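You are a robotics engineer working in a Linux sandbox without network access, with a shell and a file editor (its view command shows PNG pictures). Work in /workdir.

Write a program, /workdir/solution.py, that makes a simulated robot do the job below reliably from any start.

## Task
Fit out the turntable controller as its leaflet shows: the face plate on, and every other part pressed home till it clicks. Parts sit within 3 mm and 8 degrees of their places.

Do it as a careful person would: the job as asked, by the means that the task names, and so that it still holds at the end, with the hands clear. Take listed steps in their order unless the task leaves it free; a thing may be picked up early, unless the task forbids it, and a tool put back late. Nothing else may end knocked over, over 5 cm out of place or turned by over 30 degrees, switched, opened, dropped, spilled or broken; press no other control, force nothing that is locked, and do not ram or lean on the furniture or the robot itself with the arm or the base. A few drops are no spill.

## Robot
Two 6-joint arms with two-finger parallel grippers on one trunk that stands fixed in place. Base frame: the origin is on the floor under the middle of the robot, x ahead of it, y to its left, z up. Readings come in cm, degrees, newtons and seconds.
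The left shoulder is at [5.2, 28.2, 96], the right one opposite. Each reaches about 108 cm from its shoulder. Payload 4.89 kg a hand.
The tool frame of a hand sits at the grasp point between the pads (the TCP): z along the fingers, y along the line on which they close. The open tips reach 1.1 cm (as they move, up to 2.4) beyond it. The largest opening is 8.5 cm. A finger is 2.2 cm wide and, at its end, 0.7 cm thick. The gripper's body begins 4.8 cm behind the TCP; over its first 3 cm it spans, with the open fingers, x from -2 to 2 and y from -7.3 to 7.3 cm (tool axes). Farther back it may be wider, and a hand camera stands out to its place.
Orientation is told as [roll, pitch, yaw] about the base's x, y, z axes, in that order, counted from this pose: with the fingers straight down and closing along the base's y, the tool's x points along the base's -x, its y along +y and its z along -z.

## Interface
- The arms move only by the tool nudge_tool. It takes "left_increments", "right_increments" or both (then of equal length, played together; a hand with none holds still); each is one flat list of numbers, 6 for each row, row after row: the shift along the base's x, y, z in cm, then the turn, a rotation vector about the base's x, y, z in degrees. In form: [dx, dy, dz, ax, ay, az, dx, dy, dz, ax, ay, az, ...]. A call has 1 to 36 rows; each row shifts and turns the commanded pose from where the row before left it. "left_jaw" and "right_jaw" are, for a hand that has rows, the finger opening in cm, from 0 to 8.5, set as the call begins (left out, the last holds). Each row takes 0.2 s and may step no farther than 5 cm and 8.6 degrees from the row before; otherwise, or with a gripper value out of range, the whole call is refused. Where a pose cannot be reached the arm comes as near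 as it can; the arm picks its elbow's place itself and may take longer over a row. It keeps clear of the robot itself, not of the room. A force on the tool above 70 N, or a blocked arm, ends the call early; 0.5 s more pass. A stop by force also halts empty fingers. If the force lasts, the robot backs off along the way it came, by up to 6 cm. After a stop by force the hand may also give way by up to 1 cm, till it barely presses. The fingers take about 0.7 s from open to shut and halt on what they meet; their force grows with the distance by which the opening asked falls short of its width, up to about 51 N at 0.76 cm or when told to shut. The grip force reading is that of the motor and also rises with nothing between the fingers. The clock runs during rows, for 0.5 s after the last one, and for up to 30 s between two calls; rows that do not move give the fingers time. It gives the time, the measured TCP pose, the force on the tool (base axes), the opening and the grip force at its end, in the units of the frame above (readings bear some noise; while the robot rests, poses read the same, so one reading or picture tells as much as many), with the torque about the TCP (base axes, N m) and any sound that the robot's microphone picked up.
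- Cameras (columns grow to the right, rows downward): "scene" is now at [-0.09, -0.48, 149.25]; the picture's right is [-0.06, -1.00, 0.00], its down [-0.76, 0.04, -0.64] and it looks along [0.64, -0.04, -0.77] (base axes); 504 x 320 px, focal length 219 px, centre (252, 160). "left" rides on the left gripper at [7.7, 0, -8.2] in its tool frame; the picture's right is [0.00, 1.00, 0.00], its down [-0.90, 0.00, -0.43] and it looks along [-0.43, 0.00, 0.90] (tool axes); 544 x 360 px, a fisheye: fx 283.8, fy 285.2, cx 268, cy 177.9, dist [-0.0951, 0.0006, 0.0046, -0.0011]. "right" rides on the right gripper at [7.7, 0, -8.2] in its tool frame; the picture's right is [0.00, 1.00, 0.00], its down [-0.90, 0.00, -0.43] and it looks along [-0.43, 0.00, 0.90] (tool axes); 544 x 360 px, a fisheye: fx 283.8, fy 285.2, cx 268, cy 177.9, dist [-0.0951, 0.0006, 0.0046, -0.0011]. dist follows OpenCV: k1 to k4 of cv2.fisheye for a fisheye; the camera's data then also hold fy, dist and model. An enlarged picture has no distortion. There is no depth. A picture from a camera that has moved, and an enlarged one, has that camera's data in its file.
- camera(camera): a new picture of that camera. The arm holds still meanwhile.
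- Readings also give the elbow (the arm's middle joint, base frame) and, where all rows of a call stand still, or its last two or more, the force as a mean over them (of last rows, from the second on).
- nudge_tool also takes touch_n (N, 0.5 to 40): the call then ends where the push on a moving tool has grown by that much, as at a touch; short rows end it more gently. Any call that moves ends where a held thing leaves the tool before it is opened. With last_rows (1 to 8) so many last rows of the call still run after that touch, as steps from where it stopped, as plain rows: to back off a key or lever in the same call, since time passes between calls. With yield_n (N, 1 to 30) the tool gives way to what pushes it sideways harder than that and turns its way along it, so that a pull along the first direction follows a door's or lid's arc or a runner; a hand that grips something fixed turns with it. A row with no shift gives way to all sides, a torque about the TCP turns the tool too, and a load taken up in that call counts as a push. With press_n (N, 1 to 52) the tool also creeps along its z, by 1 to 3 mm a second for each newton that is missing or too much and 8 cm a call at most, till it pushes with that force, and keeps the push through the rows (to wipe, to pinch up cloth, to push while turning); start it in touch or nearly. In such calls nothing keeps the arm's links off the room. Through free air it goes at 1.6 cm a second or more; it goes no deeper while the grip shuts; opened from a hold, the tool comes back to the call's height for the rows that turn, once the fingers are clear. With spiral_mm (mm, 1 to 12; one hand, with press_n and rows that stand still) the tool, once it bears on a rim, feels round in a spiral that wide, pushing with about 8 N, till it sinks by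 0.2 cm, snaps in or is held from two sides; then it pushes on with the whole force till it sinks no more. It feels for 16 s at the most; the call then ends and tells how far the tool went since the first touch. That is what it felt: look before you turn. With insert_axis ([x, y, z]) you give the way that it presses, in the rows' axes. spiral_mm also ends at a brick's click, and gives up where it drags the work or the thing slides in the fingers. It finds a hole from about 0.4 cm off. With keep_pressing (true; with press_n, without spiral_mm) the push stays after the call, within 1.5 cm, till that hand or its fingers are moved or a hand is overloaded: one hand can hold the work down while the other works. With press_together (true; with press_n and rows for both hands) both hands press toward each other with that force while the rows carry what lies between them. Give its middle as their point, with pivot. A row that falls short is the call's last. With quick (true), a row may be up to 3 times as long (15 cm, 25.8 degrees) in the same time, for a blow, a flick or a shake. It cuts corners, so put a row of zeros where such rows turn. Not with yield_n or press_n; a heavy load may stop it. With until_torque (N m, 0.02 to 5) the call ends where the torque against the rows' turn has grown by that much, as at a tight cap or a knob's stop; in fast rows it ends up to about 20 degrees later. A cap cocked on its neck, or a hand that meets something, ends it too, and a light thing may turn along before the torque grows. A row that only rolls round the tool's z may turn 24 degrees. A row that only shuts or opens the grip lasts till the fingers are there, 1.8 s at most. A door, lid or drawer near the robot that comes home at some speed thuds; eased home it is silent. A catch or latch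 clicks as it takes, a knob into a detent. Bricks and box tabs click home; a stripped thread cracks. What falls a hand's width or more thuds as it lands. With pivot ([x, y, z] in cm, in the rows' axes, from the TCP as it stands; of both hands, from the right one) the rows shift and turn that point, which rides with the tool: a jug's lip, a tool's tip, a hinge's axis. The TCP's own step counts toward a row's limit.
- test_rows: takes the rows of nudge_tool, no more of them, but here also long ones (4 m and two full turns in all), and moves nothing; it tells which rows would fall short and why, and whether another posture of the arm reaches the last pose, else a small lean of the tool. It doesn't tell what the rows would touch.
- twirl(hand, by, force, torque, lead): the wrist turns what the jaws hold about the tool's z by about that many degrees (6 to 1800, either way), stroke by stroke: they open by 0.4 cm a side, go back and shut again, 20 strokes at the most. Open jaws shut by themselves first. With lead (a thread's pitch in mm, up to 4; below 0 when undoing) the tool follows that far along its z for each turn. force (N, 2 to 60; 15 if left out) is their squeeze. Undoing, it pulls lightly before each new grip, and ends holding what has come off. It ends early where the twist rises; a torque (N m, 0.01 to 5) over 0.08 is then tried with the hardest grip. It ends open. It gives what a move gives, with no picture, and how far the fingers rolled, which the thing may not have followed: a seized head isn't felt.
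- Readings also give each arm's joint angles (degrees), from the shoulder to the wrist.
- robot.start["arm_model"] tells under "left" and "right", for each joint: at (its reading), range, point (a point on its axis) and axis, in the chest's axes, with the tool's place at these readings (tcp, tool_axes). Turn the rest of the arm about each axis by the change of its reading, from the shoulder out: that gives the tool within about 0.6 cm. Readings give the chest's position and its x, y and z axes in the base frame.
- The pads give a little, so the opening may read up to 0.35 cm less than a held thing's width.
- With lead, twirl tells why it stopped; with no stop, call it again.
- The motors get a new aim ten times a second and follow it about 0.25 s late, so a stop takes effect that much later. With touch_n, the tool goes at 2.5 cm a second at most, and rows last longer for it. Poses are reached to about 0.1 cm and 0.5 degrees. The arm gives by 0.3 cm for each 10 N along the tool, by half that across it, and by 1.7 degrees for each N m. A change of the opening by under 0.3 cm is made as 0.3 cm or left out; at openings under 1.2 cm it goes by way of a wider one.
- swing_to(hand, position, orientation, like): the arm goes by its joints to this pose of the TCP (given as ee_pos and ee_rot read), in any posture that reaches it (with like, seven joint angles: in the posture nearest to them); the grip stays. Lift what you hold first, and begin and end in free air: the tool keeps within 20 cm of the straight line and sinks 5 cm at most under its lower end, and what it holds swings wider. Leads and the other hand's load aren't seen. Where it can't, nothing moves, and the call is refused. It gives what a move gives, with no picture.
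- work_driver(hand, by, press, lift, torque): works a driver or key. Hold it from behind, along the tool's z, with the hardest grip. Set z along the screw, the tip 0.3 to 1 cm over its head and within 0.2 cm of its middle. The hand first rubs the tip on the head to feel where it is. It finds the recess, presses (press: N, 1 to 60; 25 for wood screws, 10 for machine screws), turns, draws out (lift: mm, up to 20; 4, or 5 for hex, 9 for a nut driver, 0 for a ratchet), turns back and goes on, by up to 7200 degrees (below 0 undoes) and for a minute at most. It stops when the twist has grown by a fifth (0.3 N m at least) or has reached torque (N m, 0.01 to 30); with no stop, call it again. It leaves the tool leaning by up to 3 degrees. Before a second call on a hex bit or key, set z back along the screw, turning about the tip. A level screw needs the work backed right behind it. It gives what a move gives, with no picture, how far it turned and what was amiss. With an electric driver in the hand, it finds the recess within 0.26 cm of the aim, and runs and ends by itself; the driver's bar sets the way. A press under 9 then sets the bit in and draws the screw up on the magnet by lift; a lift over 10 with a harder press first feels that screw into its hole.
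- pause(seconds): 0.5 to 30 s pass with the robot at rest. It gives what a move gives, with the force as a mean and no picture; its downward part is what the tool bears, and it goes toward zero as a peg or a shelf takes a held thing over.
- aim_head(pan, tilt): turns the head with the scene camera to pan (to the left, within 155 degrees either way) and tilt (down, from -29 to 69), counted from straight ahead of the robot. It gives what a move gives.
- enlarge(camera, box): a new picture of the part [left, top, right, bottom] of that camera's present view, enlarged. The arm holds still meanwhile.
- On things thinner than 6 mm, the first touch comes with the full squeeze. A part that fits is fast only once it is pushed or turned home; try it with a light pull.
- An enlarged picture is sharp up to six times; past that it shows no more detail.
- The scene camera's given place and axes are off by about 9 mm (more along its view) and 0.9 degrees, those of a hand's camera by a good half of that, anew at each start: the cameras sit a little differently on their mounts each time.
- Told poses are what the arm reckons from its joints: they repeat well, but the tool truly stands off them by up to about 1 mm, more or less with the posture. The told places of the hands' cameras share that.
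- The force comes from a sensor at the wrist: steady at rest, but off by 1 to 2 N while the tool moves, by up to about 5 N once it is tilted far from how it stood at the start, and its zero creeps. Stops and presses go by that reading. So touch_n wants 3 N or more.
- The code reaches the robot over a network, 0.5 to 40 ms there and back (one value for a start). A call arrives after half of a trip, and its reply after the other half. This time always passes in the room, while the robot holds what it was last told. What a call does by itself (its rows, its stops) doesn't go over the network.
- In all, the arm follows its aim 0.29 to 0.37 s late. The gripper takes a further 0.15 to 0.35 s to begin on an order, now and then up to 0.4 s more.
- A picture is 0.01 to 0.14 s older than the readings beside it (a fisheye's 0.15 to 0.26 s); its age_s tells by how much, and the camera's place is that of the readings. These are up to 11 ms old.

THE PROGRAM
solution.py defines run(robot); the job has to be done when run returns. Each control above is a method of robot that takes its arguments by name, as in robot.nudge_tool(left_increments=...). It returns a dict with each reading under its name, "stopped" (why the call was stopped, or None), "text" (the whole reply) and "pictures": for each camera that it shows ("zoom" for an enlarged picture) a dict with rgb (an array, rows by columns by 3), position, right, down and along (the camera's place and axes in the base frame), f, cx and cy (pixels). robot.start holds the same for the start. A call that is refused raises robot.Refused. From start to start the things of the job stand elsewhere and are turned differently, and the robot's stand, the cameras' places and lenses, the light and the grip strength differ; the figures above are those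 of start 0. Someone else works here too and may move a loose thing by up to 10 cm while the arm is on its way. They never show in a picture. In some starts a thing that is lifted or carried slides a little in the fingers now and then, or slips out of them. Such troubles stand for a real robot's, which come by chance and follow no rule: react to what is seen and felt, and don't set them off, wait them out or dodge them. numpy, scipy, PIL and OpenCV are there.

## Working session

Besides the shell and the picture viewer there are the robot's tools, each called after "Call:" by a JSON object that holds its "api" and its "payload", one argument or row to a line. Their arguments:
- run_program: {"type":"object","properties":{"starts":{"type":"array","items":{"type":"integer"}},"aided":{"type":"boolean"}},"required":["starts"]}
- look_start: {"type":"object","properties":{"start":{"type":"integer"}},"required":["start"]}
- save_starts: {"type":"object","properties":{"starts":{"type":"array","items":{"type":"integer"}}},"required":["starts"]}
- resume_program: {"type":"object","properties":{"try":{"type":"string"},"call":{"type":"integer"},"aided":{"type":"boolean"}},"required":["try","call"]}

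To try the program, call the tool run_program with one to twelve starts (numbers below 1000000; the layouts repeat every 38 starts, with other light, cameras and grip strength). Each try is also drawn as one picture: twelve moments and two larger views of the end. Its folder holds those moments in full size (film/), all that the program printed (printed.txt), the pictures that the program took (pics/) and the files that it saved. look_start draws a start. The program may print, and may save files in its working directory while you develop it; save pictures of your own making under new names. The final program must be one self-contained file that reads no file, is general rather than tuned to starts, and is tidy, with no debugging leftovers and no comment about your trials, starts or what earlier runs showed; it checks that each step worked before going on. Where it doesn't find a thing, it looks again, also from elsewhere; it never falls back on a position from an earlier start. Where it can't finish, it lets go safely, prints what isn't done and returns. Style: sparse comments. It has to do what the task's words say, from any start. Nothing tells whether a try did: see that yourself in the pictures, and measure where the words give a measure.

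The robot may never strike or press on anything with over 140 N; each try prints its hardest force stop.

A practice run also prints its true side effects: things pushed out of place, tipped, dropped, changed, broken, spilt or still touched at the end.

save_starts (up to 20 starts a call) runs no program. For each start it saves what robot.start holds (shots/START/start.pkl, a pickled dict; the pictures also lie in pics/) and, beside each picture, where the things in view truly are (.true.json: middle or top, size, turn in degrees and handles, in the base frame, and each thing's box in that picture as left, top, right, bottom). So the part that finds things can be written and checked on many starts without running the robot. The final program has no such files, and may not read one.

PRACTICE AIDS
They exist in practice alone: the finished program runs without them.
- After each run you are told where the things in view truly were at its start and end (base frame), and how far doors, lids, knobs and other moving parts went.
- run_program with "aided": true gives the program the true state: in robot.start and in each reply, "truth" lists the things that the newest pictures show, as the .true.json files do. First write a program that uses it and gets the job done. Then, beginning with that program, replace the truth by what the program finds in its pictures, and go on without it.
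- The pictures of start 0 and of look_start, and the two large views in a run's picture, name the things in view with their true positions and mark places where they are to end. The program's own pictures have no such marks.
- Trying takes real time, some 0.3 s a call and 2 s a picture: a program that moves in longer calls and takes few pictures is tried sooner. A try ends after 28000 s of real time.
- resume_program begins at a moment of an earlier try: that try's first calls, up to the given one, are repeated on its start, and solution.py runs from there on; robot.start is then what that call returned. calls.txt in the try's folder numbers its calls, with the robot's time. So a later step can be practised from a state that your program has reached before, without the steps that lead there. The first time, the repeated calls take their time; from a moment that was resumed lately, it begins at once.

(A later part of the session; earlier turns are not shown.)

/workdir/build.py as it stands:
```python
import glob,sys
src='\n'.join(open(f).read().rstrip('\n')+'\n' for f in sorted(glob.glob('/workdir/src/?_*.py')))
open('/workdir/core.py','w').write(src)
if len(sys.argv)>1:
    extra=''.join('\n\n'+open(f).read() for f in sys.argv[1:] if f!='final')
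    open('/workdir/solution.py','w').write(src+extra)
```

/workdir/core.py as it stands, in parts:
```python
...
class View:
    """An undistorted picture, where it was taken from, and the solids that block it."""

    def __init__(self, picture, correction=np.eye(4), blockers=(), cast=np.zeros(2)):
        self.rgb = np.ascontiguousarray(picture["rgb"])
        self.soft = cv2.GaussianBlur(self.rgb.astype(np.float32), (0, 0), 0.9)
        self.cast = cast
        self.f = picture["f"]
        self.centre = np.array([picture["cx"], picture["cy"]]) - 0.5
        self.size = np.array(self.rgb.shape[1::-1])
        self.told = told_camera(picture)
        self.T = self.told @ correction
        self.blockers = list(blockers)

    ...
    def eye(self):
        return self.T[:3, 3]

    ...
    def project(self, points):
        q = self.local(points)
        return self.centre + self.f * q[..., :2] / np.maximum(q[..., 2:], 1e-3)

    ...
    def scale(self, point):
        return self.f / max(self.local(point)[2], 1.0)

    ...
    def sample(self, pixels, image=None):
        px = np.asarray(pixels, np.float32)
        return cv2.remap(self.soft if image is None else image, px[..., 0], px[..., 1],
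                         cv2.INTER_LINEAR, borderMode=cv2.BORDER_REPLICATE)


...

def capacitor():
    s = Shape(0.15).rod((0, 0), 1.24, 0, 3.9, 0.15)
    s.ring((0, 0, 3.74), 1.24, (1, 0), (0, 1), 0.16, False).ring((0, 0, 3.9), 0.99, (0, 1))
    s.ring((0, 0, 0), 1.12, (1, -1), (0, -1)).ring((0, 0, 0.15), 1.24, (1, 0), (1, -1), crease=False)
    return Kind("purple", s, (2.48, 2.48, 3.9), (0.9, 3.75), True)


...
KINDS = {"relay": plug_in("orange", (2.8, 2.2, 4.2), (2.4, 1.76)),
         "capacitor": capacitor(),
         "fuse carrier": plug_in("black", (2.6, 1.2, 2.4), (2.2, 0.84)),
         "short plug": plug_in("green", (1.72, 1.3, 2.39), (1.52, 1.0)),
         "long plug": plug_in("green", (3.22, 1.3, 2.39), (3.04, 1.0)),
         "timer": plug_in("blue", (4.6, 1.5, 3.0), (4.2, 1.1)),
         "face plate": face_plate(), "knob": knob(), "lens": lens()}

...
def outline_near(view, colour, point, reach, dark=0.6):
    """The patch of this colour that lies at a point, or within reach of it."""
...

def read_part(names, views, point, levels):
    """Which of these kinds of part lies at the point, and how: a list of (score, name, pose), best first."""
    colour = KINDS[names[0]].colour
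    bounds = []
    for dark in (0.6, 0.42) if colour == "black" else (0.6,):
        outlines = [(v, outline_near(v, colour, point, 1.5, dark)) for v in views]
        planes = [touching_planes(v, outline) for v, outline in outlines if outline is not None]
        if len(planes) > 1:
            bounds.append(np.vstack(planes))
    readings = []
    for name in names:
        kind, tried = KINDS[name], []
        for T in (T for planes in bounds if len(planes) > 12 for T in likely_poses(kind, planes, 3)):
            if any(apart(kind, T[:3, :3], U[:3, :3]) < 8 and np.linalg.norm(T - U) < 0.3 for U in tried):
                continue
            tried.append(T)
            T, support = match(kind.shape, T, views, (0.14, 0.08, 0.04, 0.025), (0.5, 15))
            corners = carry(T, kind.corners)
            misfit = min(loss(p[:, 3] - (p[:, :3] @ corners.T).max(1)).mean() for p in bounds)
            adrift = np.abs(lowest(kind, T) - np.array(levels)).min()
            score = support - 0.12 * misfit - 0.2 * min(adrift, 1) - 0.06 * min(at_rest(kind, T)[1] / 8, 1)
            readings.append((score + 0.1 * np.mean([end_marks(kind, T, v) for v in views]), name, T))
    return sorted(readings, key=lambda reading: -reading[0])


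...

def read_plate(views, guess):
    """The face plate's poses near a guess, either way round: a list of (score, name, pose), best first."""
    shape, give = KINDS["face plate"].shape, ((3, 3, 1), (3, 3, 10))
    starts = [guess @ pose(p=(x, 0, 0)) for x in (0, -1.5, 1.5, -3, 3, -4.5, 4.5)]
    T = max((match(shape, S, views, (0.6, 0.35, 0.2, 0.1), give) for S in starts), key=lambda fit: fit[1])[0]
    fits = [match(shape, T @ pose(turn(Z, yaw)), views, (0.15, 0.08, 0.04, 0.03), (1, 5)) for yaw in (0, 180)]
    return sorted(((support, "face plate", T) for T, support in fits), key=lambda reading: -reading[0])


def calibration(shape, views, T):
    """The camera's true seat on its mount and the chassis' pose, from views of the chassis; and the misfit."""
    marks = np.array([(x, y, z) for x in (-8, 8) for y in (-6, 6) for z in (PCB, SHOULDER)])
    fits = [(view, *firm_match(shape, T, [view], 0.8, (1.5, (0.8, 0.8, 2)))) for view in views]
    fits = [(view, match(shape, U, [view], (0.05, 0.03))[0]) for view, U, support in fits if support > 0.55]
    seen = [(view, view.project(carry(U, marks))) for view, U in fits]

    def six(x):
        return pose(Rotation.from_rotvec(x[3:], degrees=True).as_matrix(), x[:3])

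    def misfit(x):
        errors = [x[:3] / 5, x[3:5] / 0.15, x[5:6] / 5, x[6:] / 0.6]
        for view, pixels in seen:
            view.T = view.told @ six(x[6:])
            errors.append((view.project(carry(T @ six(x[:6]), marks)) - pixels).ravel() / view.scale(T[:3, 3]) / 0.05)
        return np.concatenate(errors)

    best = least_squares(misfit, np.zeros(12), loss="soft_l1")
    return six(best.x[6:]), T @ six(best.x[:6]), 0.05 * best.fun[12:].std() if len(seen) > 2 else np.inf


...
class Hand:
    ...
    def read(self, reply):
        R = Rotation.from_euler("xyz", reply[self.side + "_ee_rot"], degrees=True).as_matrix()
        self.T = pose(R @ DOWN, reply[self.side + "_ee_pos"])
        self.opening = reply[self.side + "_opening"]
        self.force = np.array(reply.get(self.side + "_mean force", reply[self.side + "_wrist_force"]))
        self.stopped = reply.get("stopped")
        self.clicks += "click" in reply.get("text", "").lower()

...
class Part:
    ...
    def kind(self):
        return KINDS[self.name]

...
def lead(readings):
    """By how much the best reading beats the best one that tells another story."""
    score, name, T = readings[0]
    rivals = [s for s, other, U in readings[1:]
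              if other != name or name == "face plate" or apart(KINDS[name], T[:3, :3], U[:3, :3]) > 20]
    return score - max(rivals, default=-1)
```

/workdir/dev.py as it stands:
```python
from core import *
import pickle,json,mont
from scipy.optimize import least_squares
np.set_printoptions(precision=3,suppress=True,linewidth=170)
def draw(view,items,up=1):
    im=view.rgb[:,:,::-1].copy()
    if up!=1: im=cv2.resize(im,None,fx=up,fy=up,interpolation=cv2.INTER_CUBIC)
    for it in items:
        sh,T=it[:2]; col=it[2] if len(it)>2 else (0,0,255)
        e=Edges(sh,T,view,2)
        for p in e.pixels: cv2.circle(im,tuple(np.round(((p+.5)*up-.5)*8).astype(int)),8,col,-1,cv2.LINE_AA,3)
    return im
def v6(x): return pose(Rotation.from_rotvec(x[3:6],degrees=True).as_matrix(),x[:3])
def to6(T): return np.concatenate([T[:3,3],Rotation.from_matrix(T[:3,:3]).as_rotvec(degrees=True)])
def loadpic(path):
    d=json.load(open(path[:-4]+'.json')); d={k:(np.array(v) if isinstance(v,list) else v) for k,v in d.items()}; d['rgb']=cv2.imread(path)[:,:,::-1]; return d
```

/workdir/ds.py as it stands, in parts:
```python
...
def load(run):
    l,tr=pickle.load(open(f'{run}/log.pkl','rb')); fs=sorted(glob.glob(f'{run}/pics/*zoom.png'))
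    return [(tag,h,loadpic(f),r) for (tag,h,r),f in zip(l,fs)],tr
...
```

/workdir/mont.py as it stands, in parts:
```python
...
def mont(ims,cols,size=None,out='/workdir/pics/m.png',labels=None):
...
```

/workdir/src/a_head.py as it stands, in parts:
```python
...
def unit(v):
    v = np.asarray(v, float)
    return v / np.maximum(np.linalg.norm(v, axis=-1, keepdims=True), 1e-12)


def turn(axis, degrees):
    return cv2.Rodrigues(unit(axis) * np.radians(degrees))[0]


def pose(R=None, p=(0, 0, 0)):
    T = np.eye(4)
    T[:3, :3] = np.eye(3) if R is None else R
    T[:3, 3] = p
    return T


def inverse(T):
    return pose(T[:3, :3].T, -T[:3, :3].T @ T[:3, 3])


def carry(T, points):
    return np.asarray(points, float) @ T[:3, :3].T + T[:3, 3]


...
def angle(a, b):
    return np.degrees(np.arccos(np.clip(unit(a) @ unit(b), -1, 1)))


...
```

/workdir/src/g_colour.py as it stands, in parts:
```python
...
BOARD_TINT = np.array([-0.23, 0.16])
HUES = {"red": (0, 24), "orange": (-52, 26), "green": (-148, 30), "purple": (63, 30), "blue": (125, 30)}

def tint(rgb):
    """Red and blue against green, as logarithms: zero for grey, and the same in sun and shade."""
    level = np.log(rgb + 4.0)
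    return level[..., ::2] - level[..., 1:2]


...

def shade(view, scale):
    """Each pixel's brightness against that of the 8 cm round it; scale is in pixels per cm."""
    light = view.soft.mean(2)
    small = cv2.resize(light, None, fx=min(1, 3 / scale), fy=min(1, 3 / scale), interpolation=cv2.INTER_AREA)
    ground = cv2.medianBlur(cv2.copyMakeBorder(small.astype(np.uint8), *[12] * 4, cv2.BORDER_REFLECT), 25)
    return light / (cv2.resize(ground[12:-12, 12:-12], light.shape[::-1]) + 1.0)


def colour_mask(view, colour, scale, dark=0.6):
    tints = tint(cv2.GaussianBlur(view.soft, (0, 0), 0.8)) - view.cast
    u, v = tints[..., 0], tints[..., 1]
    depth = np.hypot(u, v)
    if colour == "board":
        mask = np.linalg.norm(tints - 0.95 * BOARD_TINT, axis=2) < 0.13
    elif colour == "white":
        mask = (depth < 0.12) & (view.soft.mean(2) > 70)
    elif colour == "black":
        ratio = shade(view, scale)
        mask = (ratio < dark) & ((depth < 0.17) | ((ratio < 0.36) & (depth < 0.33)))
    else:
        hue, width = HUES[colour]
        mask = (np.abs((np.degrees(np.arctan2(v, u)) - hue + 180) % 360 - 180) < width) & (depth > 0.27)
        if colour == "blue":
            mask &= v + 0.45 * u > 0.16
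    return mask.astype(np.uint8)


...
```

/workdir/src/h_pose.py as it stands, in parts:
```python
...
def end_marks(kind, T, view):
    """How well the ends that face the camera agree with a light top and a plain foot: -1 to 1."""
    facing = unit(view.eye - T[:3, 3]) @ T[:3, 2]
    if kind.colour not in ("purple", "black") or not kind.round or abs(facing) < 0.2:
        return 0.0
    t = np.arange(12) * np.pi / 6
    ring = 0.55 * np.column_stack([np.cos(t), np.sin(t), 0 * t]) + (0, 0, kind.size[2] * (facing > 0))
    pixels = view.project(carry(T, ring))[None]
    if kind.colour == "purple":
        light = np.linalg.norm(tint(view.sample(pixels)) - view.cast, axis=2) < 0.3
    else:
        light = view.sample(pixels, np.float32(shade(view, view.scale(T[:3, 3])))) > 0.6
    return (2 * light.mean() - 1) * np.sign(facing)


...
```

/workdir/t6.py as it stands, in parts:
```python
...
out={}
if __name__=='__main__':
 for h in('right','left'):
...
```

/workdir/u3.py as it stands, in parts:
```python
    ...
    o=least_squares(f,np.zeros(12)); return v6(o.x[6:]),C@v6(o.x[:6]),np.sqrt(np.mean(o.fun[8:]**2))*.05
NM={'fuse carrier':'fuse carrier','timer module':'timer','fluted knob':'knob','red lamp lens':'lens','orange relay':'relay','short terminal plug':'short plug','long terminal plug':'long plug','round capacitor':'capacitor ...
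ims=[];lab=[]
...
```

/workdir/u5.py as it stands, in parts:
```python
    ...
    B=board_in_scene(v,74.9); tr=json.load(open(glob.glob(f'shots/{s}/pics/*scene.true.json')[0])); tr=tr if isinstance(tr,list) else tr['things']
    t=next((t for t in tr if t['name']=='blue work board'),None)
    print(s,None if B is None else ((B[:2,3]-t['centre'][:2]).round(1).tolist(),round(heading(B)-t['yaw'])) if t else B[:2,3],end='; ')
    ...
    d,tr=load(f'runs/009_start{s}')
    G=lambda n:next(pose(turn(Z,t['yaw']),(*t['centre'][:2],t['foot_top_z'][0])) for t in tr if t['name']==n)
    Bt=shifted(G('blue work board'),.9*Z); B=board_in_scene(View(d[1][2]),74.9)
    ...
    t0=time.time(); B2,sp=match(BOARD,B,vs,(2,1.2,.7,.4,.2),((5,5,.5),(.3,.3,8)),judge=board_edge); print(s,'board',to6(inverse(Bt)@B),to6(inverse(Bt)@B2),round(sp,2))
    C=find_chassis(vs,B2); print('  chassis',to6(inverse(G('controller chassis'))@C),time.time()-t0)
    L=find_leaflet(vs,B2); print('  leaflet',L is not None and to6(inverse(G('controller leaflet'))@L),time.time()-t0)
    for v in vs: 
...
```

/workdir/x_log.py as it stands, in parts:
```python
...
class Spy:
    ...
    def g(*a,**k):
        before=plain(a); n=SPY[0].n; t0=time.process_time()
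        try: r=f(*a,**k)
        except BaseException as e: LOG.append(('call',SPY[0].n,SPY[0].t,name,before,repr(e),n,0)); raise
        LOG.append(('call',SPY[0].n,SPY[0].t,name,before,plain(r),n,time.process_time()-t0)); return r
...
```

```bash
cd /workdir && cat > lg.py <<'E'
from dev import *
import glob,os,sys
NM={'fuse carrier':'fuse carrier','timer module':'timer','fluted knob':'knob','red lamp lens':'lens','orange relay':'relay','short terminal plug':'short plug','long terminal plug':'long plug','round capacitor':'capacitor','face plate':'face plate'}
class Run:
    def __init__(s,d):
        s.d=d if os.path.exists(d) else sorted(glob.glob(f'runs/*_start{d}'))[-1]; s.log,s.truth=pickle.load(open(s.d+'/log.pkl','rb'))
        s.pics={int(os.path.basename(f).split('_')[0]):f for f in glob.glob(s.d+'/pics/*.png')}
    def view(s,p):
        v=View(loadpic(s.pics[p['n']]),np.eye(4),p['blockers'],p['cast']); v.T=p['T']; v.n=p['n']; return v
    def calls(s,name): return [e for e in s.log if e[0]=='call' and e[3]==name]
    def notes(s,name): return [e for e in s.log if e[0]=='note' and e[3]==name]
    def near(s,p): return min((t for t in s.truth if t['name'] in NM),key=lambda t:np.linalg.norm(np.array(t['centre'])-p))
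    def G(s,n): return next((pose(turn(Z,t['yaw']),(*t['centre'][:2],t['foot_top_z'][0])) for t in s.truth if t['name']==n),None)
    def im(s,n): return cv2.imread(s.pics[n])
def survey_report(r,full=False):
    print('==',r.d)
    for e in r.calls('calibration'): print(' calib n',e[1],'t',e[2],to6(e[5][0]).round(2),'misfit %.3f'%e[5][2])
    for e in r.notes('map')[:1]:
        for n,T in zip(('blue work board','controller chassis','controller leaflet'),e[4:7]):
            if r.G(n) is not None: print(' ',n[-7:],T is not None and to6(inverse(r.G(n))@T)[[0,1,2,5]].round(2),end='')
        print(' cloth',len(e[7]))
    last=None; got=[]
    for e in r.log:
        if e[0]=='move' and e[10]: print('  stop',e[1],e[3],e[10],e[6])
        if e[0]=='call' and e[3] in('read_part','read_plate'): last=e
        if e[0]=='call' and e[3]=='inspect':
            p=e[4][1]; t=r.near(p['point']); dist=np.linalg.norm(p['point']-t['centre']); R=last and last[5]
            if e[5] and R:
                sc,n,T=R[0]; k=KINDS[n]; off=carry(T,k.middle)-t['centre']; got.append(t); nv=len(last[4][1 if last[3]=='read_part' else 0])
                bad=n!=NM[t['name']] or np.abs(off).max()>.25 or abs(angle(T[:3,2],Z)-t['tilt'])>4 or lead(R)<.1 and n!='face plate' or sc<.25
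                if full or bad or nv>2: print(f"  n{e[1]} {t['name'][:12]:12} {n:12} views {nv} sc {sc:.2f} lead {lead(R):.2f} tilt {angle(T[:3,2],Z):.0f}/{t['tilt']}",off.round(2),'BAD' if bad else '')
            else: print(f"  n{e[6]}-{e[1]} dropped {p['colour']}",p['point'].round(1),t['name'],'%.1f'%dist,R and '%.2f'%R[0][0])
            last=None
    for t in r.truth:
        if t['name'] in NM and not any(np.linalg.norm(np.subtract(t['centre'],g['centre']))<1 for g in got): print('  MISSED',t)
if __name__=='__main__':
    for d in sys.argv[1:]: survey_report(Run(d))
E
python3 lg.py 9 20 27 34
```

```text
== runs/010_start9
 calib n 13 t 26.0 [ 0.48  0.27 -0.46 -0.25  0.33 -0.04] misfit 0.016
 calib n 36 t 72.4 [-0.13 -0.07 -0.55 -0.31  0.03  0.26] misfit 0.012
  k board [ 0.03  0.04  0.78 -0.4 ]  chassis [-0.01  0.05  0.05 -0.15]  leaflet [-0.2   0.22  0.05  0.1 ] cloth 27
  n48 fuse carrier fuse carrier views 3 sc 0.27 lead 0.39 tilt 89/90 [-0.08 -0.02 -0.06] 
  n52-60 dropped black [ 84.  -10.5  75.5] fuse carrier 0.1 0.02
  n64-72 dropped white [81.5 -3.3 75.7] fuse carrier 7.6 0.13
  n72-76 dropped black [87.8  5.6 75.5] red lamp lens 11.0 None
  n76-84 dropped white [70.4  1.1 75.7] long terminal plug 16.2 0.28
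  n84-93 dropped black [59.1  2.7 75.5] face plate 6.6 -0.74
  n97-103 dropped black [49.5 -1.4 75.5] face plate 10.3 None
  n111 round capaci capacitor    views 4 sc 0.20 lead 0.06 tilt 90/89 [-0.03 -0.05 -0.05] BAD
  n111-121 dropped purple [82.7 35.4 75.5] round capacitor 15.6 -0.37
  n125-133 dropped black [54.   7.7 75.5] face plate 0.6 -0.69
  n133-141 dropped black [49.8 11.8 75.5] face plate 6.4 -0.73
  n149-153 dropped black [33.7 15.8 75.5] orange relay 20.8 None
  MISSED {'name': 'fuse carrier', 'centre': [83.9, -10.5, 75.5], 'size': [2.6, 1.2, 2.4], 'yaw': -153.0, 'tilt': 90, 'foot_top_z': [74.9, 76.1]}
== runs/010_start20
 calib n 14 t 31.5 [-0.26  0.31 -0.17 -0.2  -0.58 -0.07] misfit 0.013
  k board [-0.   -0.09  0.9  -0.06]  chassis [ 0.1  -0.03  0.   -0.7 ]  leaflet [ 0.38 -0.09  0.    0.44] cloth 27
  n34 fuse carrier fuse carrier views 4 sc 0.28 lead 0.24 tilt 90/90 [-0.02 -0.08 -0.04] 
  n61 fuse carrier fuse carrier views 4 sc 0.17 lead 0.30 tilt 109/108 [-0.07 -0.05 -0.03] BAD
  n61-65 dropped black [ 61.  -28.   75.5] fuse carrier 14.1 None
  n65-73 dropped white [74.5 -6.5 75.7] short terminal plug 12.2 0.22
  n73-73 dropped black [87.3 14.7 75.5] orange relay 15.8 None
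  n73-82 dropped black [ 58.2 -10.   75.5] face plate 6.3 -0.69
  n94-103 dropped black [53.3 -5.5 75.5] face plate 0.8 -0.68
  n107-116 dropped black [49.2 -1.2 75.5] face plate 6.4 -0.72
  n122 round capaci capacitor    views 3 sc 0.37 lead 0.13 tilt 91/90 [ 0.03 -0.06 -0.02] 
  n122-126 dropped black [65.5 25.5 75.5] orange relay 16.9 None
  n126-134 dropped black [35.1 -0.7 75.5] face plate 19.5 -0.50
  n134-142 dropped purple [66.9 36.4 75.5] orange relay 27.0 -0.35
  n142-151 dropped black [31.7  2.7 75.5] round capacitor 23.6 -0.22
== runs/010_start27
 calib n 13 t 32.2 [-0.14  0.12 -0.74 -0.39 -0.03  0.17] misfit 0.039
 calib n 131 t 258.9 [-0.19 -0.27  1.05  0.06 -0.33 -0.07] misfit 0.010
  k board [-0.11  0.08  0.85 -0.06]  chassis [-0.05  0.04 -0.08 -0.05]  leaflet [-0.28  0.3  -0.08  1.19] cloth 30
  n25-29 dropped black [108.1 -28.2  75.4] fluted knob 17.2 None
  n37-45 dropped black [ 93.5 -14.   75.4] fuse carrier 2.8 -0.04
  n61 red lamp len lens         views 4 sc 0.44 lead 0.13 tilt 161/161 [ 0.08  0.1  -0.01] 
  n61-61 dropped black [93.  20.5 75.4] short terminal plug 13.0 None
  n65-73 dropped black [61.7  1.1 75.4] face plate 6.3 -0.64
  n73-79 dropped black [50.3 -4.  75.4] face plate 11.9 None
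  n83-91 dropped purple [76.9 24.6 75.4] short terminal plug 10.4 -0.24
  n91-100 dropped black [56.7  6.1 75.4] face plate 0.8 -0.73
  n104-108 dropped blue [63.9 19.3 75.4] round capacitor 0.7 None
  n112-116 dropped black [52.8 10.1 75.4] orange relay 6.1 None
  n120-138 dropped purple [70.2 47.4 75.4] round capacitor 28.8 -0.73
  MISSED {'name': 'fuse carrier', 'centre': [85.2, -26.5, 75.5], 'size': [2.6, 1.2, 2.4], 'yaw': 106.0, 'tilt': 90, 'foot_top_z': [74.9, 76.1]}
== runs/010_start34
 calib n 16 t 37.4 [-0.36  0.24  0.44 -0.44 -0.03 -0.35] misfit 0.024
 calib n 60 t 114.4 [ 0.4   0.04  0.36 -0.19  0.39 -0.32] misfit 0.010
  k board [ 0.16 -8.25  0.86  0.25]  chassis [ 0.02  0.08 -0.05  0.24]  leaflet [ 0.17  0.14 -0.05 -0.25] cloth 18
  n40 fluted knob  knob         views 2 sc 0.69 lead 0.37 tilt 6/0 [0.04 0.04 0.01] BAD
  n44-64 dropped black [ 15.4 -54.9  75.4] fluted knob 15.8 None
  n64-69 dropped black [ 33.  -53.   75.4] fuse carrier 0.1 None
  n69-73 dropped black [ 30.1 -48.7  75.4] fluted knob 0.6 None
  n73-77 dropped black [ 22.4 -46.7  75.4] fluted knob 7.4 None
  n77-87 dropped white [ 42.2 -43.3  75.6] short terminal plug 10.6 0.34
  n87-91 dropped black [ 17.  -40.4  75.4] fluted knob 14.9 None
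  n95-99 dropped black [ 23.9 -33.7  75.4] short terminal plug 10.8 None
  n99-103 dropped black [ 21.3 -30.3  75.4] short terminal plug 14.4 None
  n107-111 dropped black [ 34.2 -28.6  75.4] face plate 6.4 None
  n111-115 dropped black [ 23.4 -23.7  75.4] face plate 10.8 None
  n115-120 dropped black [ 28.9 -23.2  75.4] face plate 5.3 None
  n128-132 dropped black [ 18.1 -22.3  75.4] face plate 16.0 None
  n132-136 dropped black [ 24.8 -19.9  75.4] face plate 9.6 None
  n136-144 dropped blue [ 39.8 -18.9  75.4] round capacitor 0.7 -0.83
  n152 round capaci capacitor    views 4 sc 0.41 lead 0.13 tilt 90/90 [-0.03 -0.05  0.06] 
  n152-158 dropped black [ 23.2 -15.9  75.4] face plate 12.6 None
  n158-162 dropped black [18.4 -9.8 75.4] face plate 20.0 None
  n162-166 dropped black [24.5 -9.  75.4] face plate 16.4 None
  n166-170 dropped black [16.8 -0.7 75.4] face plate 27.6 None
  MISSED {'name': 'fuse carrier', 'centre': [33.0, -52.9, 75.5], 'size': [2.6, 1.2, 2.4], 'yaw': -96.0, 'tilt': 90, 'foot_top_z': [74.9, 76.1]}
  MISSED {'name': 'fluted knob', 'centre': [29.7, -48.2, 75.7], 'size': [2.2, 2.2, 1.6], 'yaw': -42.0, 'tilt': 0, 'foot_top_z': [74.9, 76.5]}
```

```bash
cd /workdir && cat > u6.py <<'E'
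from lg import *
ims=[];lab=[]
for spec in sys.argv[1:]:
    s,n=spec.split(':'); r=Run(s); e=[e for e in r.calls('read_part') if e[1]<=int(n)][-1]
    names,vs,pt,lv=e[4]; vs=[r.view(v) for v in vs]; R=read_part(names,vs,pt,lv); print(spec,[(round(a,2),b,round(angle(T[:3,2],Z))) for a,b,T in R[:4]])
    for v in vs:
        im=draw(v,[(KINDS[R[0][1]].shape,R[0][2])] if R else [])
        for dk,c in((.6,(0,255,255)),(.42,(0,255,0))):
            o=outline_near(v,KINDS[names[0]].colour,pt,1.5,dk)
            if o is not None: cv2.polylines(im,[np.int32(o)],True,c,1)
        ims.append(im[72:472,72:472]); lab.append(f'{s}:{v.n}')
mont.mont(ims,6,(310,310),labels=lab)
E
python3 u6.py 9:60 27:45 20:34 20:61 9:111 34:152
```

```text
Traceback (most recent call last):
  File "/workdir/u6.py", line 5, in <module>
    names,vs,pt,lv=e[4]; vs=[r.view(v) for v in vs]; R=read_part(names,vs,pt,lv); print(spec,[(round(a,2),b,round(angle(T[:3,2],Z))) for a,b,T in R[:4]])
                             ~~~~~~^^^
  File "/workdir/lg.py", line 9, in view
    v=View(loadpic(s.pics[p['n']]),np.eye(4),p['blockers'],p['cast']); v.T=p['T']; v.n=p['n']; return v
                   ~~~~~~^^^^^^^^
KeyError: 58
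```

View /workdir/pics/m.png

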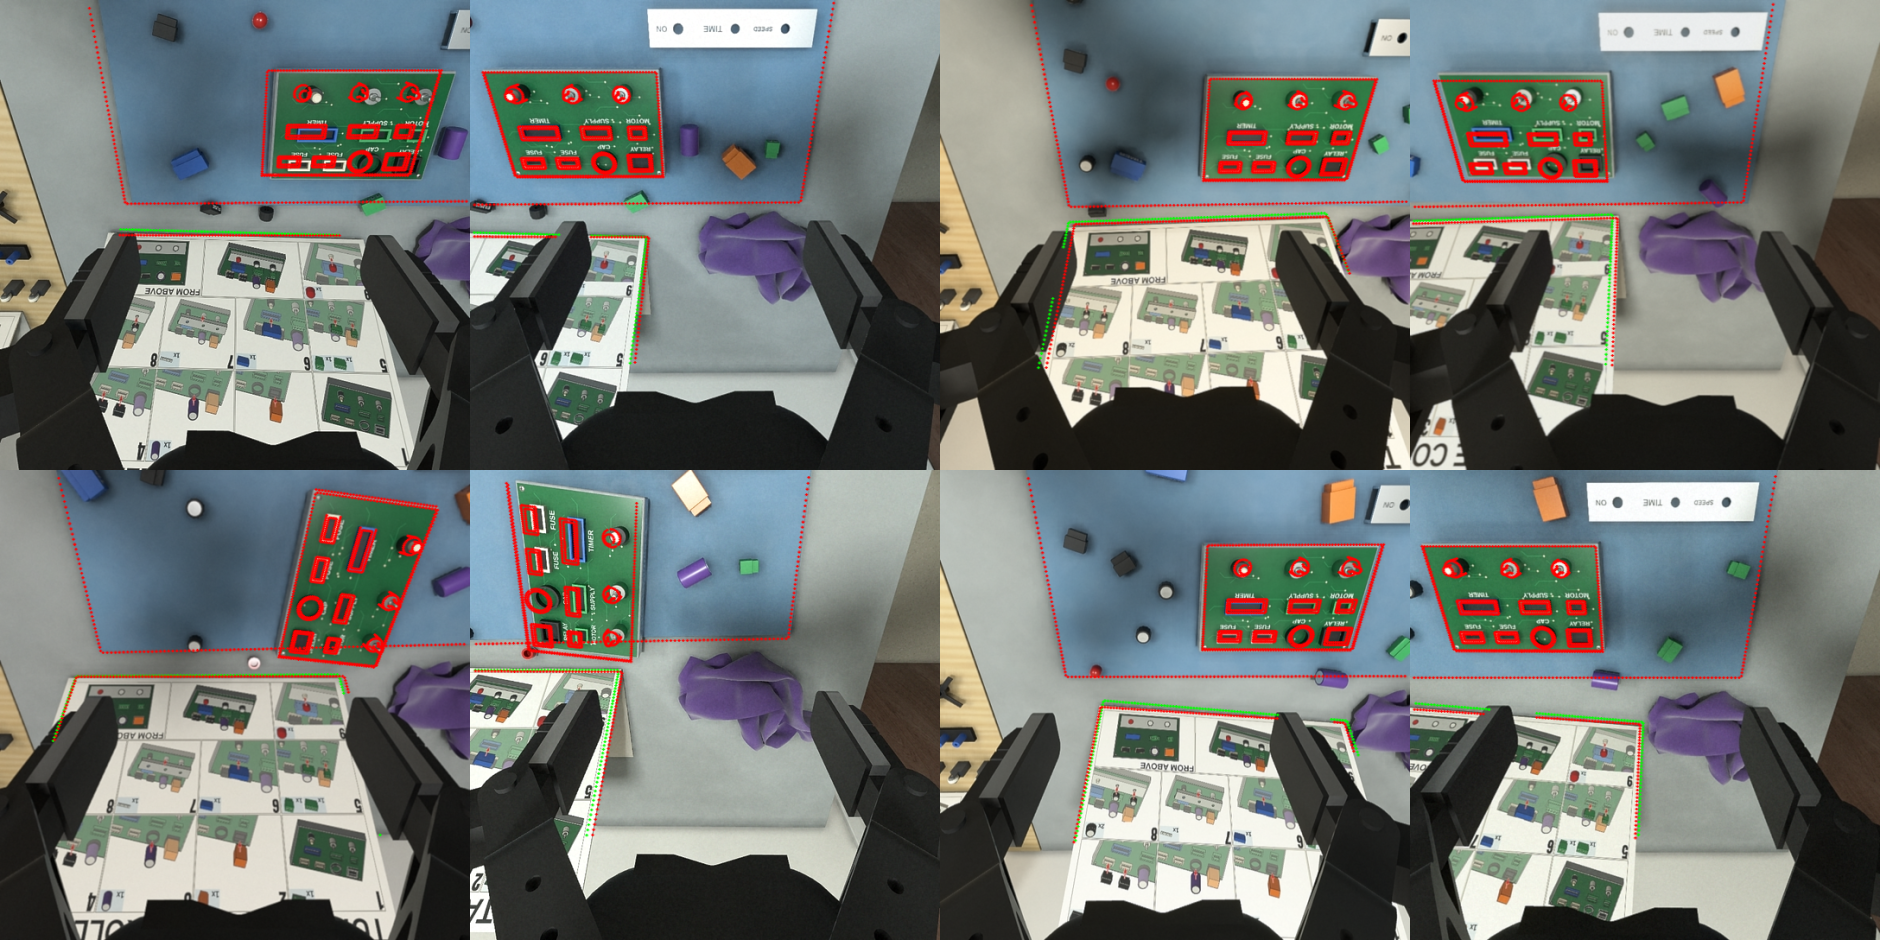

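```bash
cd /workdir && ls runs/010_start9/pics | grep png | tr '\n' ' '; echo; ls runs/010_start9; sed -n 1,8p runs/010_start9/calls.txt | cut -c1-200
```

```text
000_left.png 000_right.png 000_scene.png 004_scene.png 006_zoom.png 009_zoom.png 011_zoom.png 014_zoom.png 016_zoom.png 019_zoom.png 021_zoom.png 024_zoom.png 026_zoom.png 029_zoom.png 031_zoom.png 034_zoom.png 038_zoom.png 041_zoom.png 044_zoom.png 046_zoom.png 049_zoom.png 051_zoom.png 054_zoom.png 056_zoom.png 059_zoom.png 061_zoom.png 064_zoom.png 066_zoom.png 069_zoom.png 071_zoom.png 074_zoom.png 076_zoom.png 079_zoom.png 081_zoom.png 084_zoom.png 086_zoom.png 089_zoom.png 091_zoom.png 094_zoom.png 096_zoom.png 098_zoom.png 101_zoom.png 103_zoom.png 106_zoom.png 108_zoom.png 110_zoom.png 113_zoom.png 117_zoom.png 119_zoom.png 121_zoom.png 124_zoom.png 126_zoom.png 128_zoom.png 131_zoom.png 133_zoom.png 135_zoom.png 138_zoom.png 141_zoom.png 145_zoom.png 147_zoom.png 150_zoom.png 152_zoom.png 154_zoom.png 156_zoom.png 159_zoom.png 161_zoom.png 163_zoom.png 165_zoom.png 168_zoom.png 170_zoom.png 172_zoom.png 174_zoom.png 177_zoom.png 179_zoom.png 181_zoom.png 183_zoom.png 185_zoom.png 
calls.txt
film
film.png
log.pkl
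pics
printed.txt
solution.py
1 2.7 s nudge_tool
2 5.8 s nudge_tool
3 5.8 s camera
4 10.7 s nudge_tool
5 10.7 s enlarge
6 13.6 s nudge_tool
7 13.6 s enlarge
8 17.5 s nudge_tool
```

```bash
cd /workdir && python3 - <<'E'
s=open('lg.py').read()
s=s.replace("""        s.pics={int(os.path.basename(f).split('_')[0]):f for f in glob.glob(s.d+'/pics/*.png')}
""","""        fs=sorted((f for f in glob.glob(s.d+'/pics/*.png') if not os.path.basename(f).startswith('000')),key=lambda f:int(os.path.basename(f).split('_')[0]))
        ns=[int(l.split()[0]) for l in open(s.d+'/calls.txt') if l.split()[3] in('camera','enlarge')]
        if len(ns)!=len(fs): print('pics',len(fs),'calls',len(ns))
        s.pics=dict(zip(ns,fs))
""")
open('lg.py','w').write(s)
E
python3 u6.py 9:60 27:45 20:34 20:61 9:111 34:152
```

```text
9:60 [(np.float64(0.02), 'fuse carrier', 88), (np.float64(0.02), 'fuse carrier', 88), (np.float64(-0.19), 'knob', 124), (np.float64(-0.2), 'knob', 96)]
27:45 [(np.float64(-0.04), 'knob', 93), (np.float64(-0.05), 'knob', 93), (np.float64(-0.08), 'fuse carrier', 1), (np.float64(-0.11), 'knob', 89)]
20:34 [(np.float64(0.28), 'fuse carrier', 90), (np.float64(0.28), 'fuse carrier', 90), (np.float64(0.04), 'knob', 87), (np.float64(-0.02), 'knob', 84)]
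20:61 [(np.float64(0.17), 'fuse carrier', 109), (np.float64(0.14), 'fuse carrier', 107), (np.float64(-0.13), 'fuse carrier', 88), (np.float64(-0.16), 'fuse carrier', 109)]
9:111 [(np.float64(0.2), 'capacitor', 90), (np.float64(0.2), 'capacitor', 90), (np.float64(0.14), 'capacitor', 89), (np.float64(0.14), 'capacitor', 89)]
34:152 [(np.float64(0.41), 'capacitor', 90), (np.float64(0.4), 'capacitor', 90), (np.float64(0.28), 'capacitor', 91), (np.float64(0.27), 'capacitor', 91)]
```

View /workdir/pics/m.png

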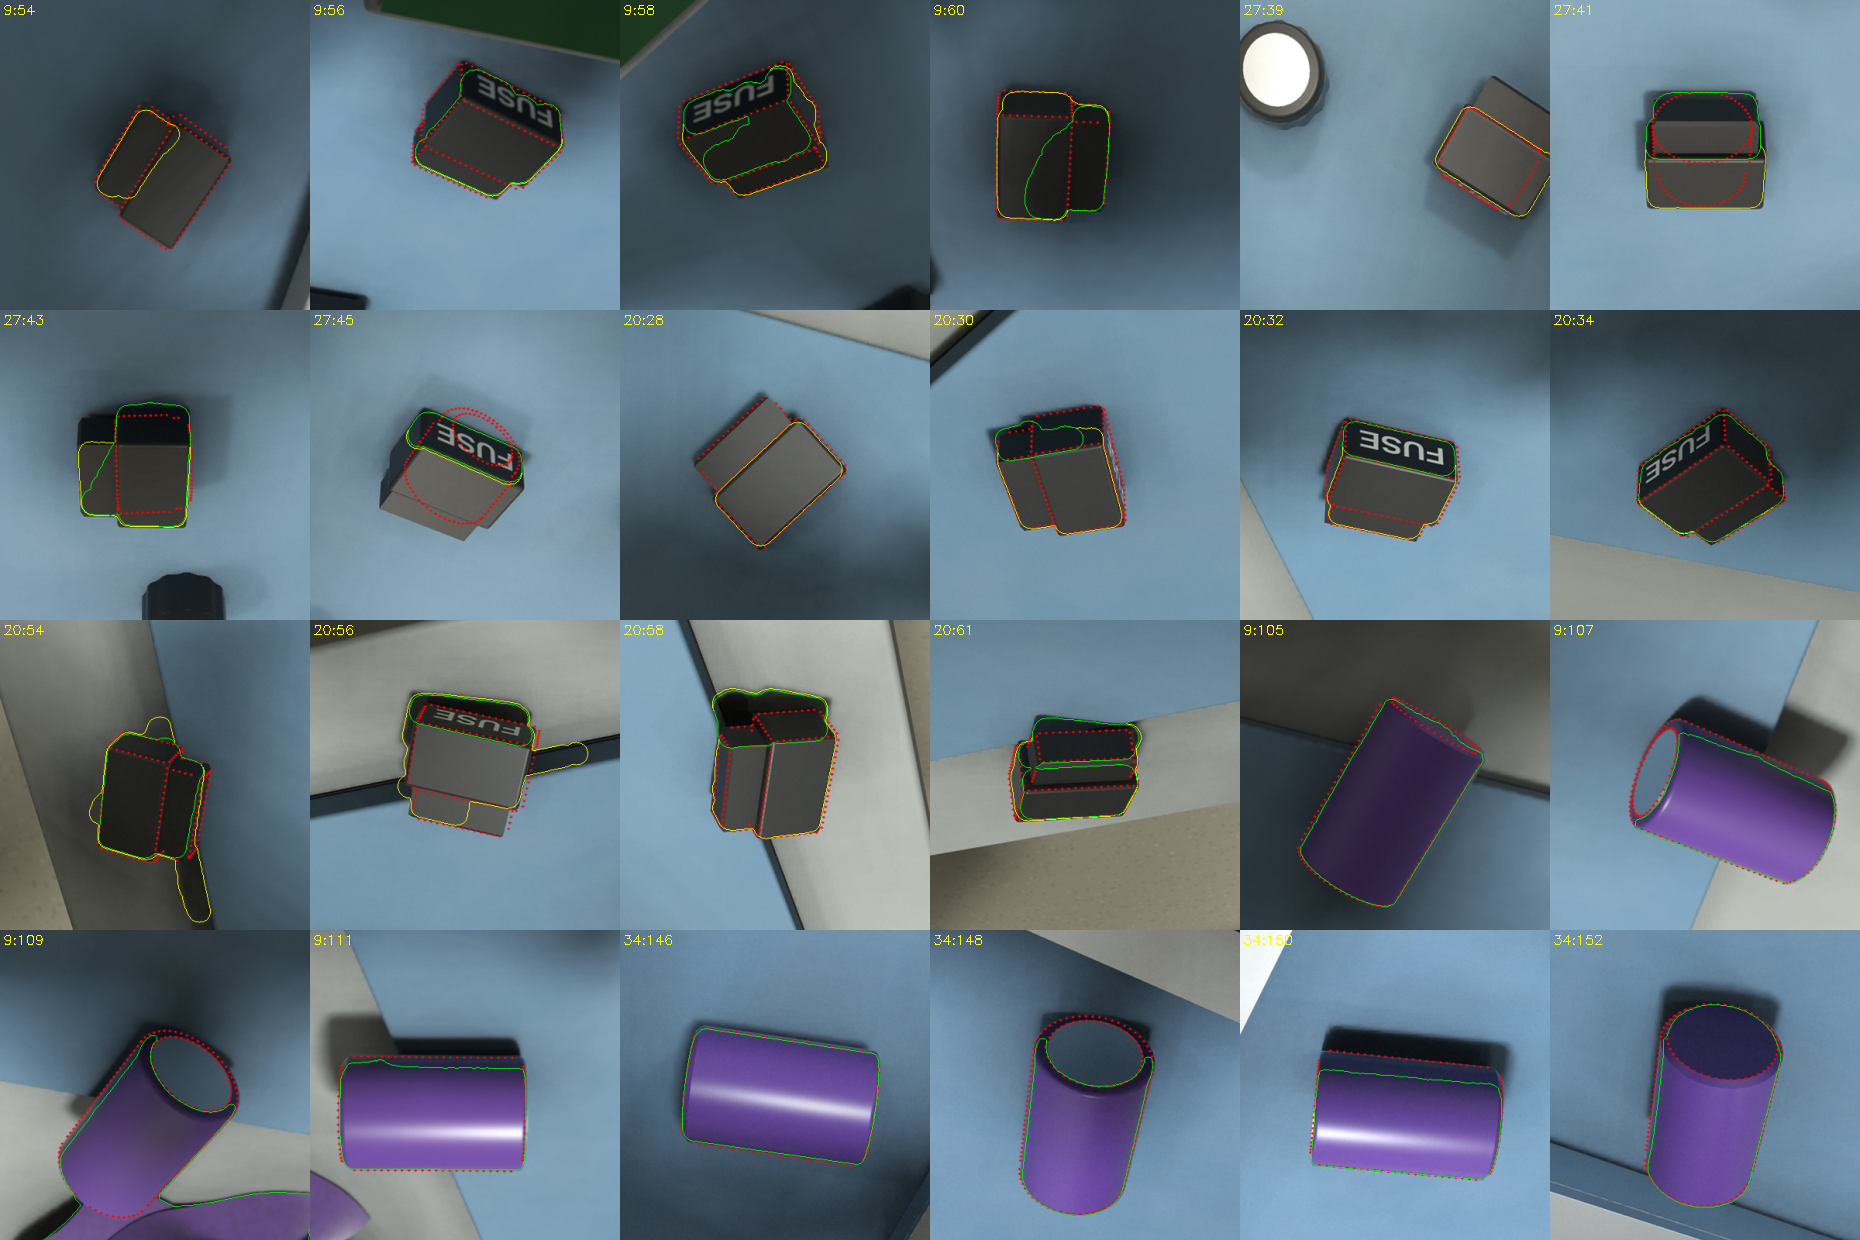

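```bash
cd /workdir && python3 - <<'E'
s=open('src/g_colour.py').read()
a=s.index('def shade('); b=s.index('def colour_mask')
s=s[:a]+'''def surroundings(view, scale):
    """The prevailing colour of the 8 cm round each pixel; scale is in pixels per cm."""
    small = cv2.resize(view.rgb, None, fx=min(1, 3 / scale), fy=min(1, 3 / scale), interpolation=cv2.INTER_AREA)
    ground = cv2.medianBlur(cv2.copyMakeBorder(small, *[12] * 4, cv2.BORDER_REFLECT), 25)[12:-12, 12:-12]
    return cv2.resize(np.float32(ground) + 1, view.rgb.shape[1::-1])


'''+s[b:]
s=s.replace('''        ratio = shade(view, scale)
        mask = (ratio < dark) & ((depth < 0.17) | ((ratio < 0.36) & (depth < 0.33)))
''','''        ground = surroundings(view, scale)
        ratio = view.soft.mean(2) / ground.mean(2)
        greyer = (tint(ground) - view.cast - tints) @ unit(BOARD_TINT) > 0.14
        mask = ((depth < 0.17) & (ratio < np.where(greyer, 0.88, dark))) | ((depth < 0.5) & (ratio < 0.6 * dark))
''').replace('"purple": (63, 30), "blue": (125, 30)','"purple": (70, 38), "blue": (130, 24)')
open('src/g_colour.py','w').write(s)
s=open('src/h_pose.py').read()
a=s.index('    pixels = view.project(carry(T, ring))[None]'); b=s.index('    return (2 * light.mean()')
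s=s[:a]+'''    pixels, scale = view.project(carry(T, ring))[None], view.scale(T[:3, 3])
    if kind.colour == "purple":
        light = view.sample(pixels, colour_mask(view, "purple", scale)) == 0
    else:
        light = view.sample(pixels).mean(2) > 0.68 * view.sample(pixels, surroundings(view, scale)).mean(2)
'''+s[b:]
open('src/h_pose.py','w').write(s)
E
cat > bench_parts.py <<'E'
from lg import *
import time
ims=[];lab=[];res=[]
for d in sys.argv[1:]:
    r=Run(d); last=None
    for e in r.log:
        if e[0]!='call': continue
        if e[3]=='read_part': last=e
        if e[3]=='inspect':
            if last is not None:
                names,vs,pt,lv=last[4]; t=r.near(pt)
                if np.linalg.norm(pt-t['centre'])<2 and NM[t['name']] in names:
                    vs=[r.view(v) for v in vs]
                    for k in range(2,len(vs)+1):
                        R=read_part(names,vs[:k],pt,lv)
                        if not R: print(d,e[1],k,'none'); continue
                        sc,n,T=R[0]; off=carry(T,KINDS[n].middle)-t['centre']; ok=n==NM[t['name']] and np.abs(off).max()<.3 and abs(angle(T[:3,2],Z)-t['tilt'])<5
                        res.append((n,ok,sc,lead(R)))
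                        if not ok or sc<.25 or lead(R)<.1: print(d,e[1],k,t['name'],n,'ok' if ok else 'WRONG','%.2f %.2f'%(sc,lead(R)),round(angle(T[:3,2],Z)),t['tilt'])
            last=None
for n in KINDS:
    a=np.array([x[1:] for x in res if x[0]==n],float)
    if len(a): print(n,len(a),a[:,0].mean().round(2),'score',np.percentile(a[:,1],[0,50]).round(2),'lead',np.percentile(a[:,2],[0,50]).round(2))
E
python3 build.py && python3 bench_parts.py 9 20 27 34; python3 - <<'E'
from lg import *
r=Run('34'); mont.mont([r.im(n) for n in r.pics if n in(3,4) or 64<n<=73 or 17<n<34],5,(370,370))
E
```

```text
9 60 2 fuse carrier fuse carrier ok 0.24 0.31 90 90
9 60 3 fuse carrier fuse carrier ok 0.12 0.16 89 90
9 60 4 fuse carrier fuse carrier ok 0.12 0.17 88 90
20 61 2 fuse carrier fuse carrier ok 0.14 0.21 109 108
20 61 3 fuse carrier fuse carrier ok 0.16 0.25 110 108
20 61 4 fuse carrier fuse carrier ok 0.18 0.29 109 108
20 122 2 round capacitor capacitor ok 0.43 0.07 91 90
27 45 4 fuse carrier fuse carrier ok 0.23 0.30 88 90
27 61 2 red lamp lens lens WRONG 0.50 0.08 8 161
27 61 3 red lamp lens lens ok 0.40 0.06 161 161
34 40 2 fluted knob knob WRONG 0.69 0.36 6 0
34 152 3 round capacitor capacitor ok 0.45 0.05 91 90
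relay 4 1.0 score [0.33 0.36] lead [0.22 0.37]
capacitor 9 1.0 score [0.3  0.45] lead [0.05 0.18]
fuse carrier 16 1.0 score [0.12 0.3 ] lead [0.16 0.3 ]
short plug 4 1.0 score [0.46 0.51] lead [0.2 0.3]
long plug 4 1.0 score [0.48 0.54] lead [0.28 0.37]
timer 4 1.0 score [0.47 0.58] lead [0.39 0.47]
knob 7 0.86 score [0.55 0.69] lead [0.32 0.42]
lens 6 0.83 score [0.4  0.59] lead [0.06 0.19]
```

View /workdir/pics/m.png

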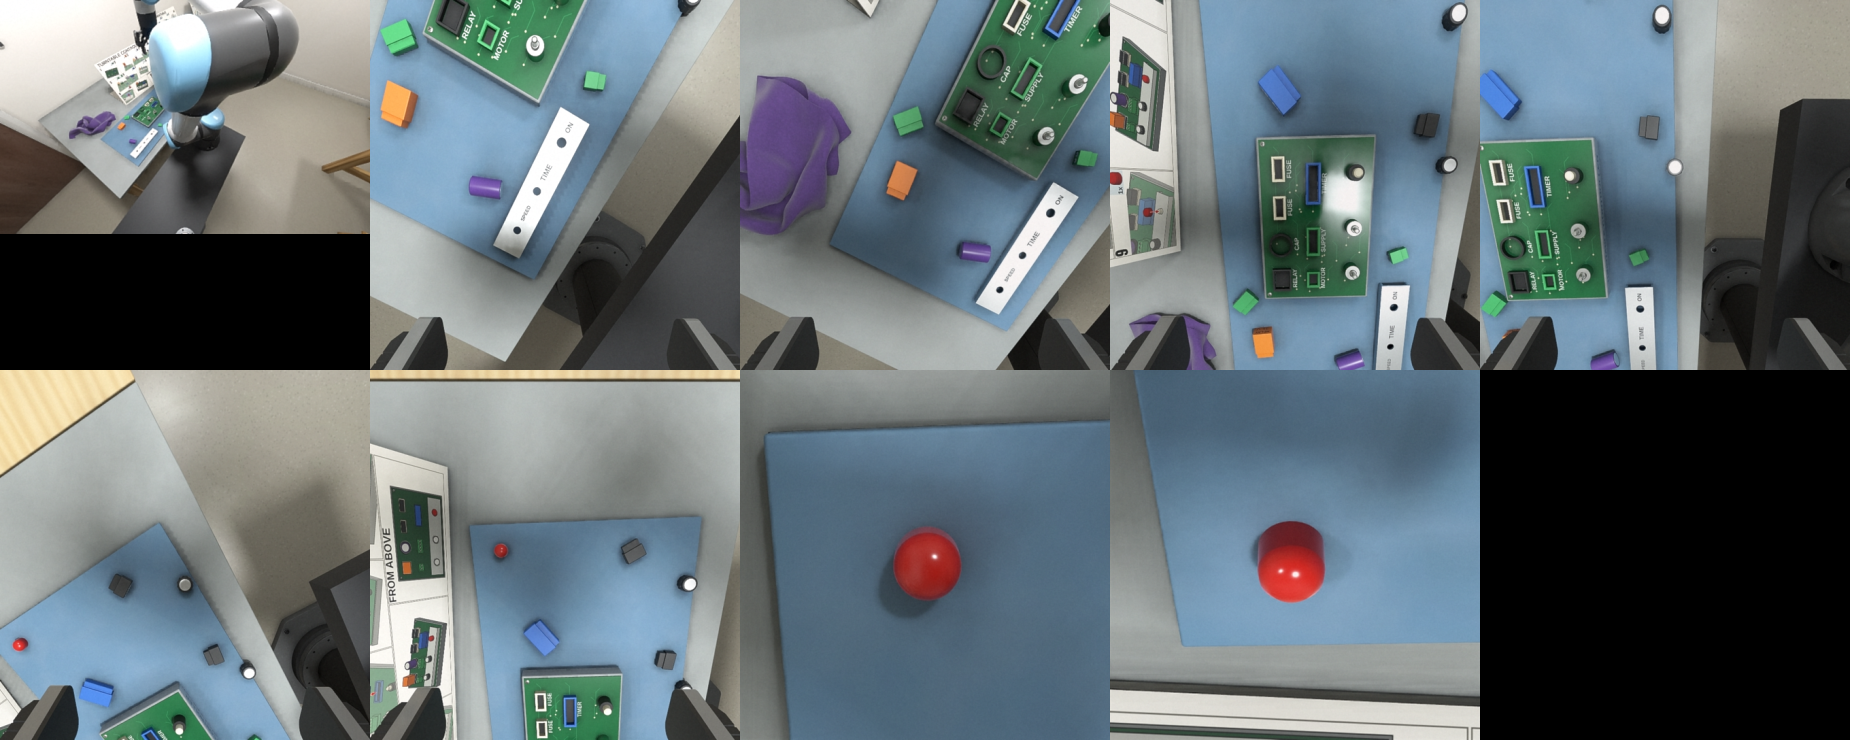

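```bash
cd /workdir && python3 - <<'E'
from lg import *
r=Run('34')
for e in r.log:
    if e[0]=='move' and (62<e[1]<=75 or e[1]<6): print(e[1:])
import collections
c=collections.Counter(l[:150] for s in('9','20','27','34') for e in Run(s).log if e[0]=='move' for l in e[11])
print(c.most_common(12))
E
```

```text
(1, 4.3, 'right', 14, {}, [44.59, -52.45, 114.0], [0.2, 0.0, -15.1], [0.0, 0.6, 0.0], 8.52, None, [])
(2, 8.6, 'left', 18, {}, [44.56, 52.37, 114.04], [-0.1, 0.2, 15.1], [0.0, -0.4, 0.6], 8.52, None, [])
(63, 118.0, 'left', 23, {'left_jaw': 8.5}, [36.1, -39.41, 92.79], [11.9, 18.0, 173.6], [0.5, -0.4, 0.2], 8.52, None, [])
(64, 118.8, 'left', 23, {'left_jaw': 8.5}, [36.1, -39.41, 92.79], [11.9, 18.0, 173.6], [0.3, -0.5, 0.4], 8.52, None, [])
(65, 119.8, 'left', 7, {'left_jaw': 8.5}, [36.1, -39.41, 92.79], [11.9, 18.0, 173.6], [0.3, -0.3, 0.3], 8.52, None, [])
(66, 120.6, 'left', 7, {'left_jaw': 8.5}, [36.1, -39.41, 92.79], [11.9, 18.0, 173.6], [0.6, -0.5, 0.3], 8.52, None, [])
(67, 121.4, 'left', 8, {'left_jaw': 8.5}, [36.1, -39.41, 92.79], [11.9, 18.0, 173.6], [0.6, -0.3, 0.2], 8.52, None, [])
(68, 122.3, 'left', 36, {'left_jaw': 8.5}, [36.11, -39.41, 92.8], [12.5, 17.6, 174.8], [0.6, -0.3, 0.3], 8.52, None, [])
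(69, 123.1, 'left', 1, {'left_jaw': 8.5}, [36.11, -39.41, 92.8], [12.5, 17.6, 174.7], [0.56, -0.34, 0.28], 8.52, None, [])
(70, 124.0, 'left', 7, {'left_jaw': 8.5}, [36.11, -39.41, 92.79], [12.5, 17.6, 174.7], [0.3, -0.5, 0.3], 8.52, None, [])
(71, 124.8, 'left', 7, {'left_jaw': 8.5}, [36.11, -39.41, 92.79], [12.5, 17.6, 174.7], [0.5, -0.4, 0.1], 8.52, None, [])
(72, 125.7, 'left', 7, {'left_jaw': 8.5}, [36.11, -39.41, 92.79], [12.5, 17.6, 174.7], [0.5, -0.1, 0.5], 8.52, None, [])
(73, 126.5, 'left', 7, {'left_jaw': 8.5}, [36.11, -39.41, 92.8], [12.5, 17.6, 174.7], [0.3, -0.4, 0.2], 8.52, None, [])
(74, 127.4, 'left', 8, {'left_jaw': 8.5}, [36.11, -39.41, 92.8], [12.5, 17.6, 174.7], [0.6, -0.3, 0.5], 8.52, None, [])
(75, 128.3, 'left', 8, {'left_jaw': 8.5}, [36.11, -39.41, 92.8], [12.5, 17.6, 174.7], [0.5, -0.3, 0.2], 8.52, None, [])
[]
```

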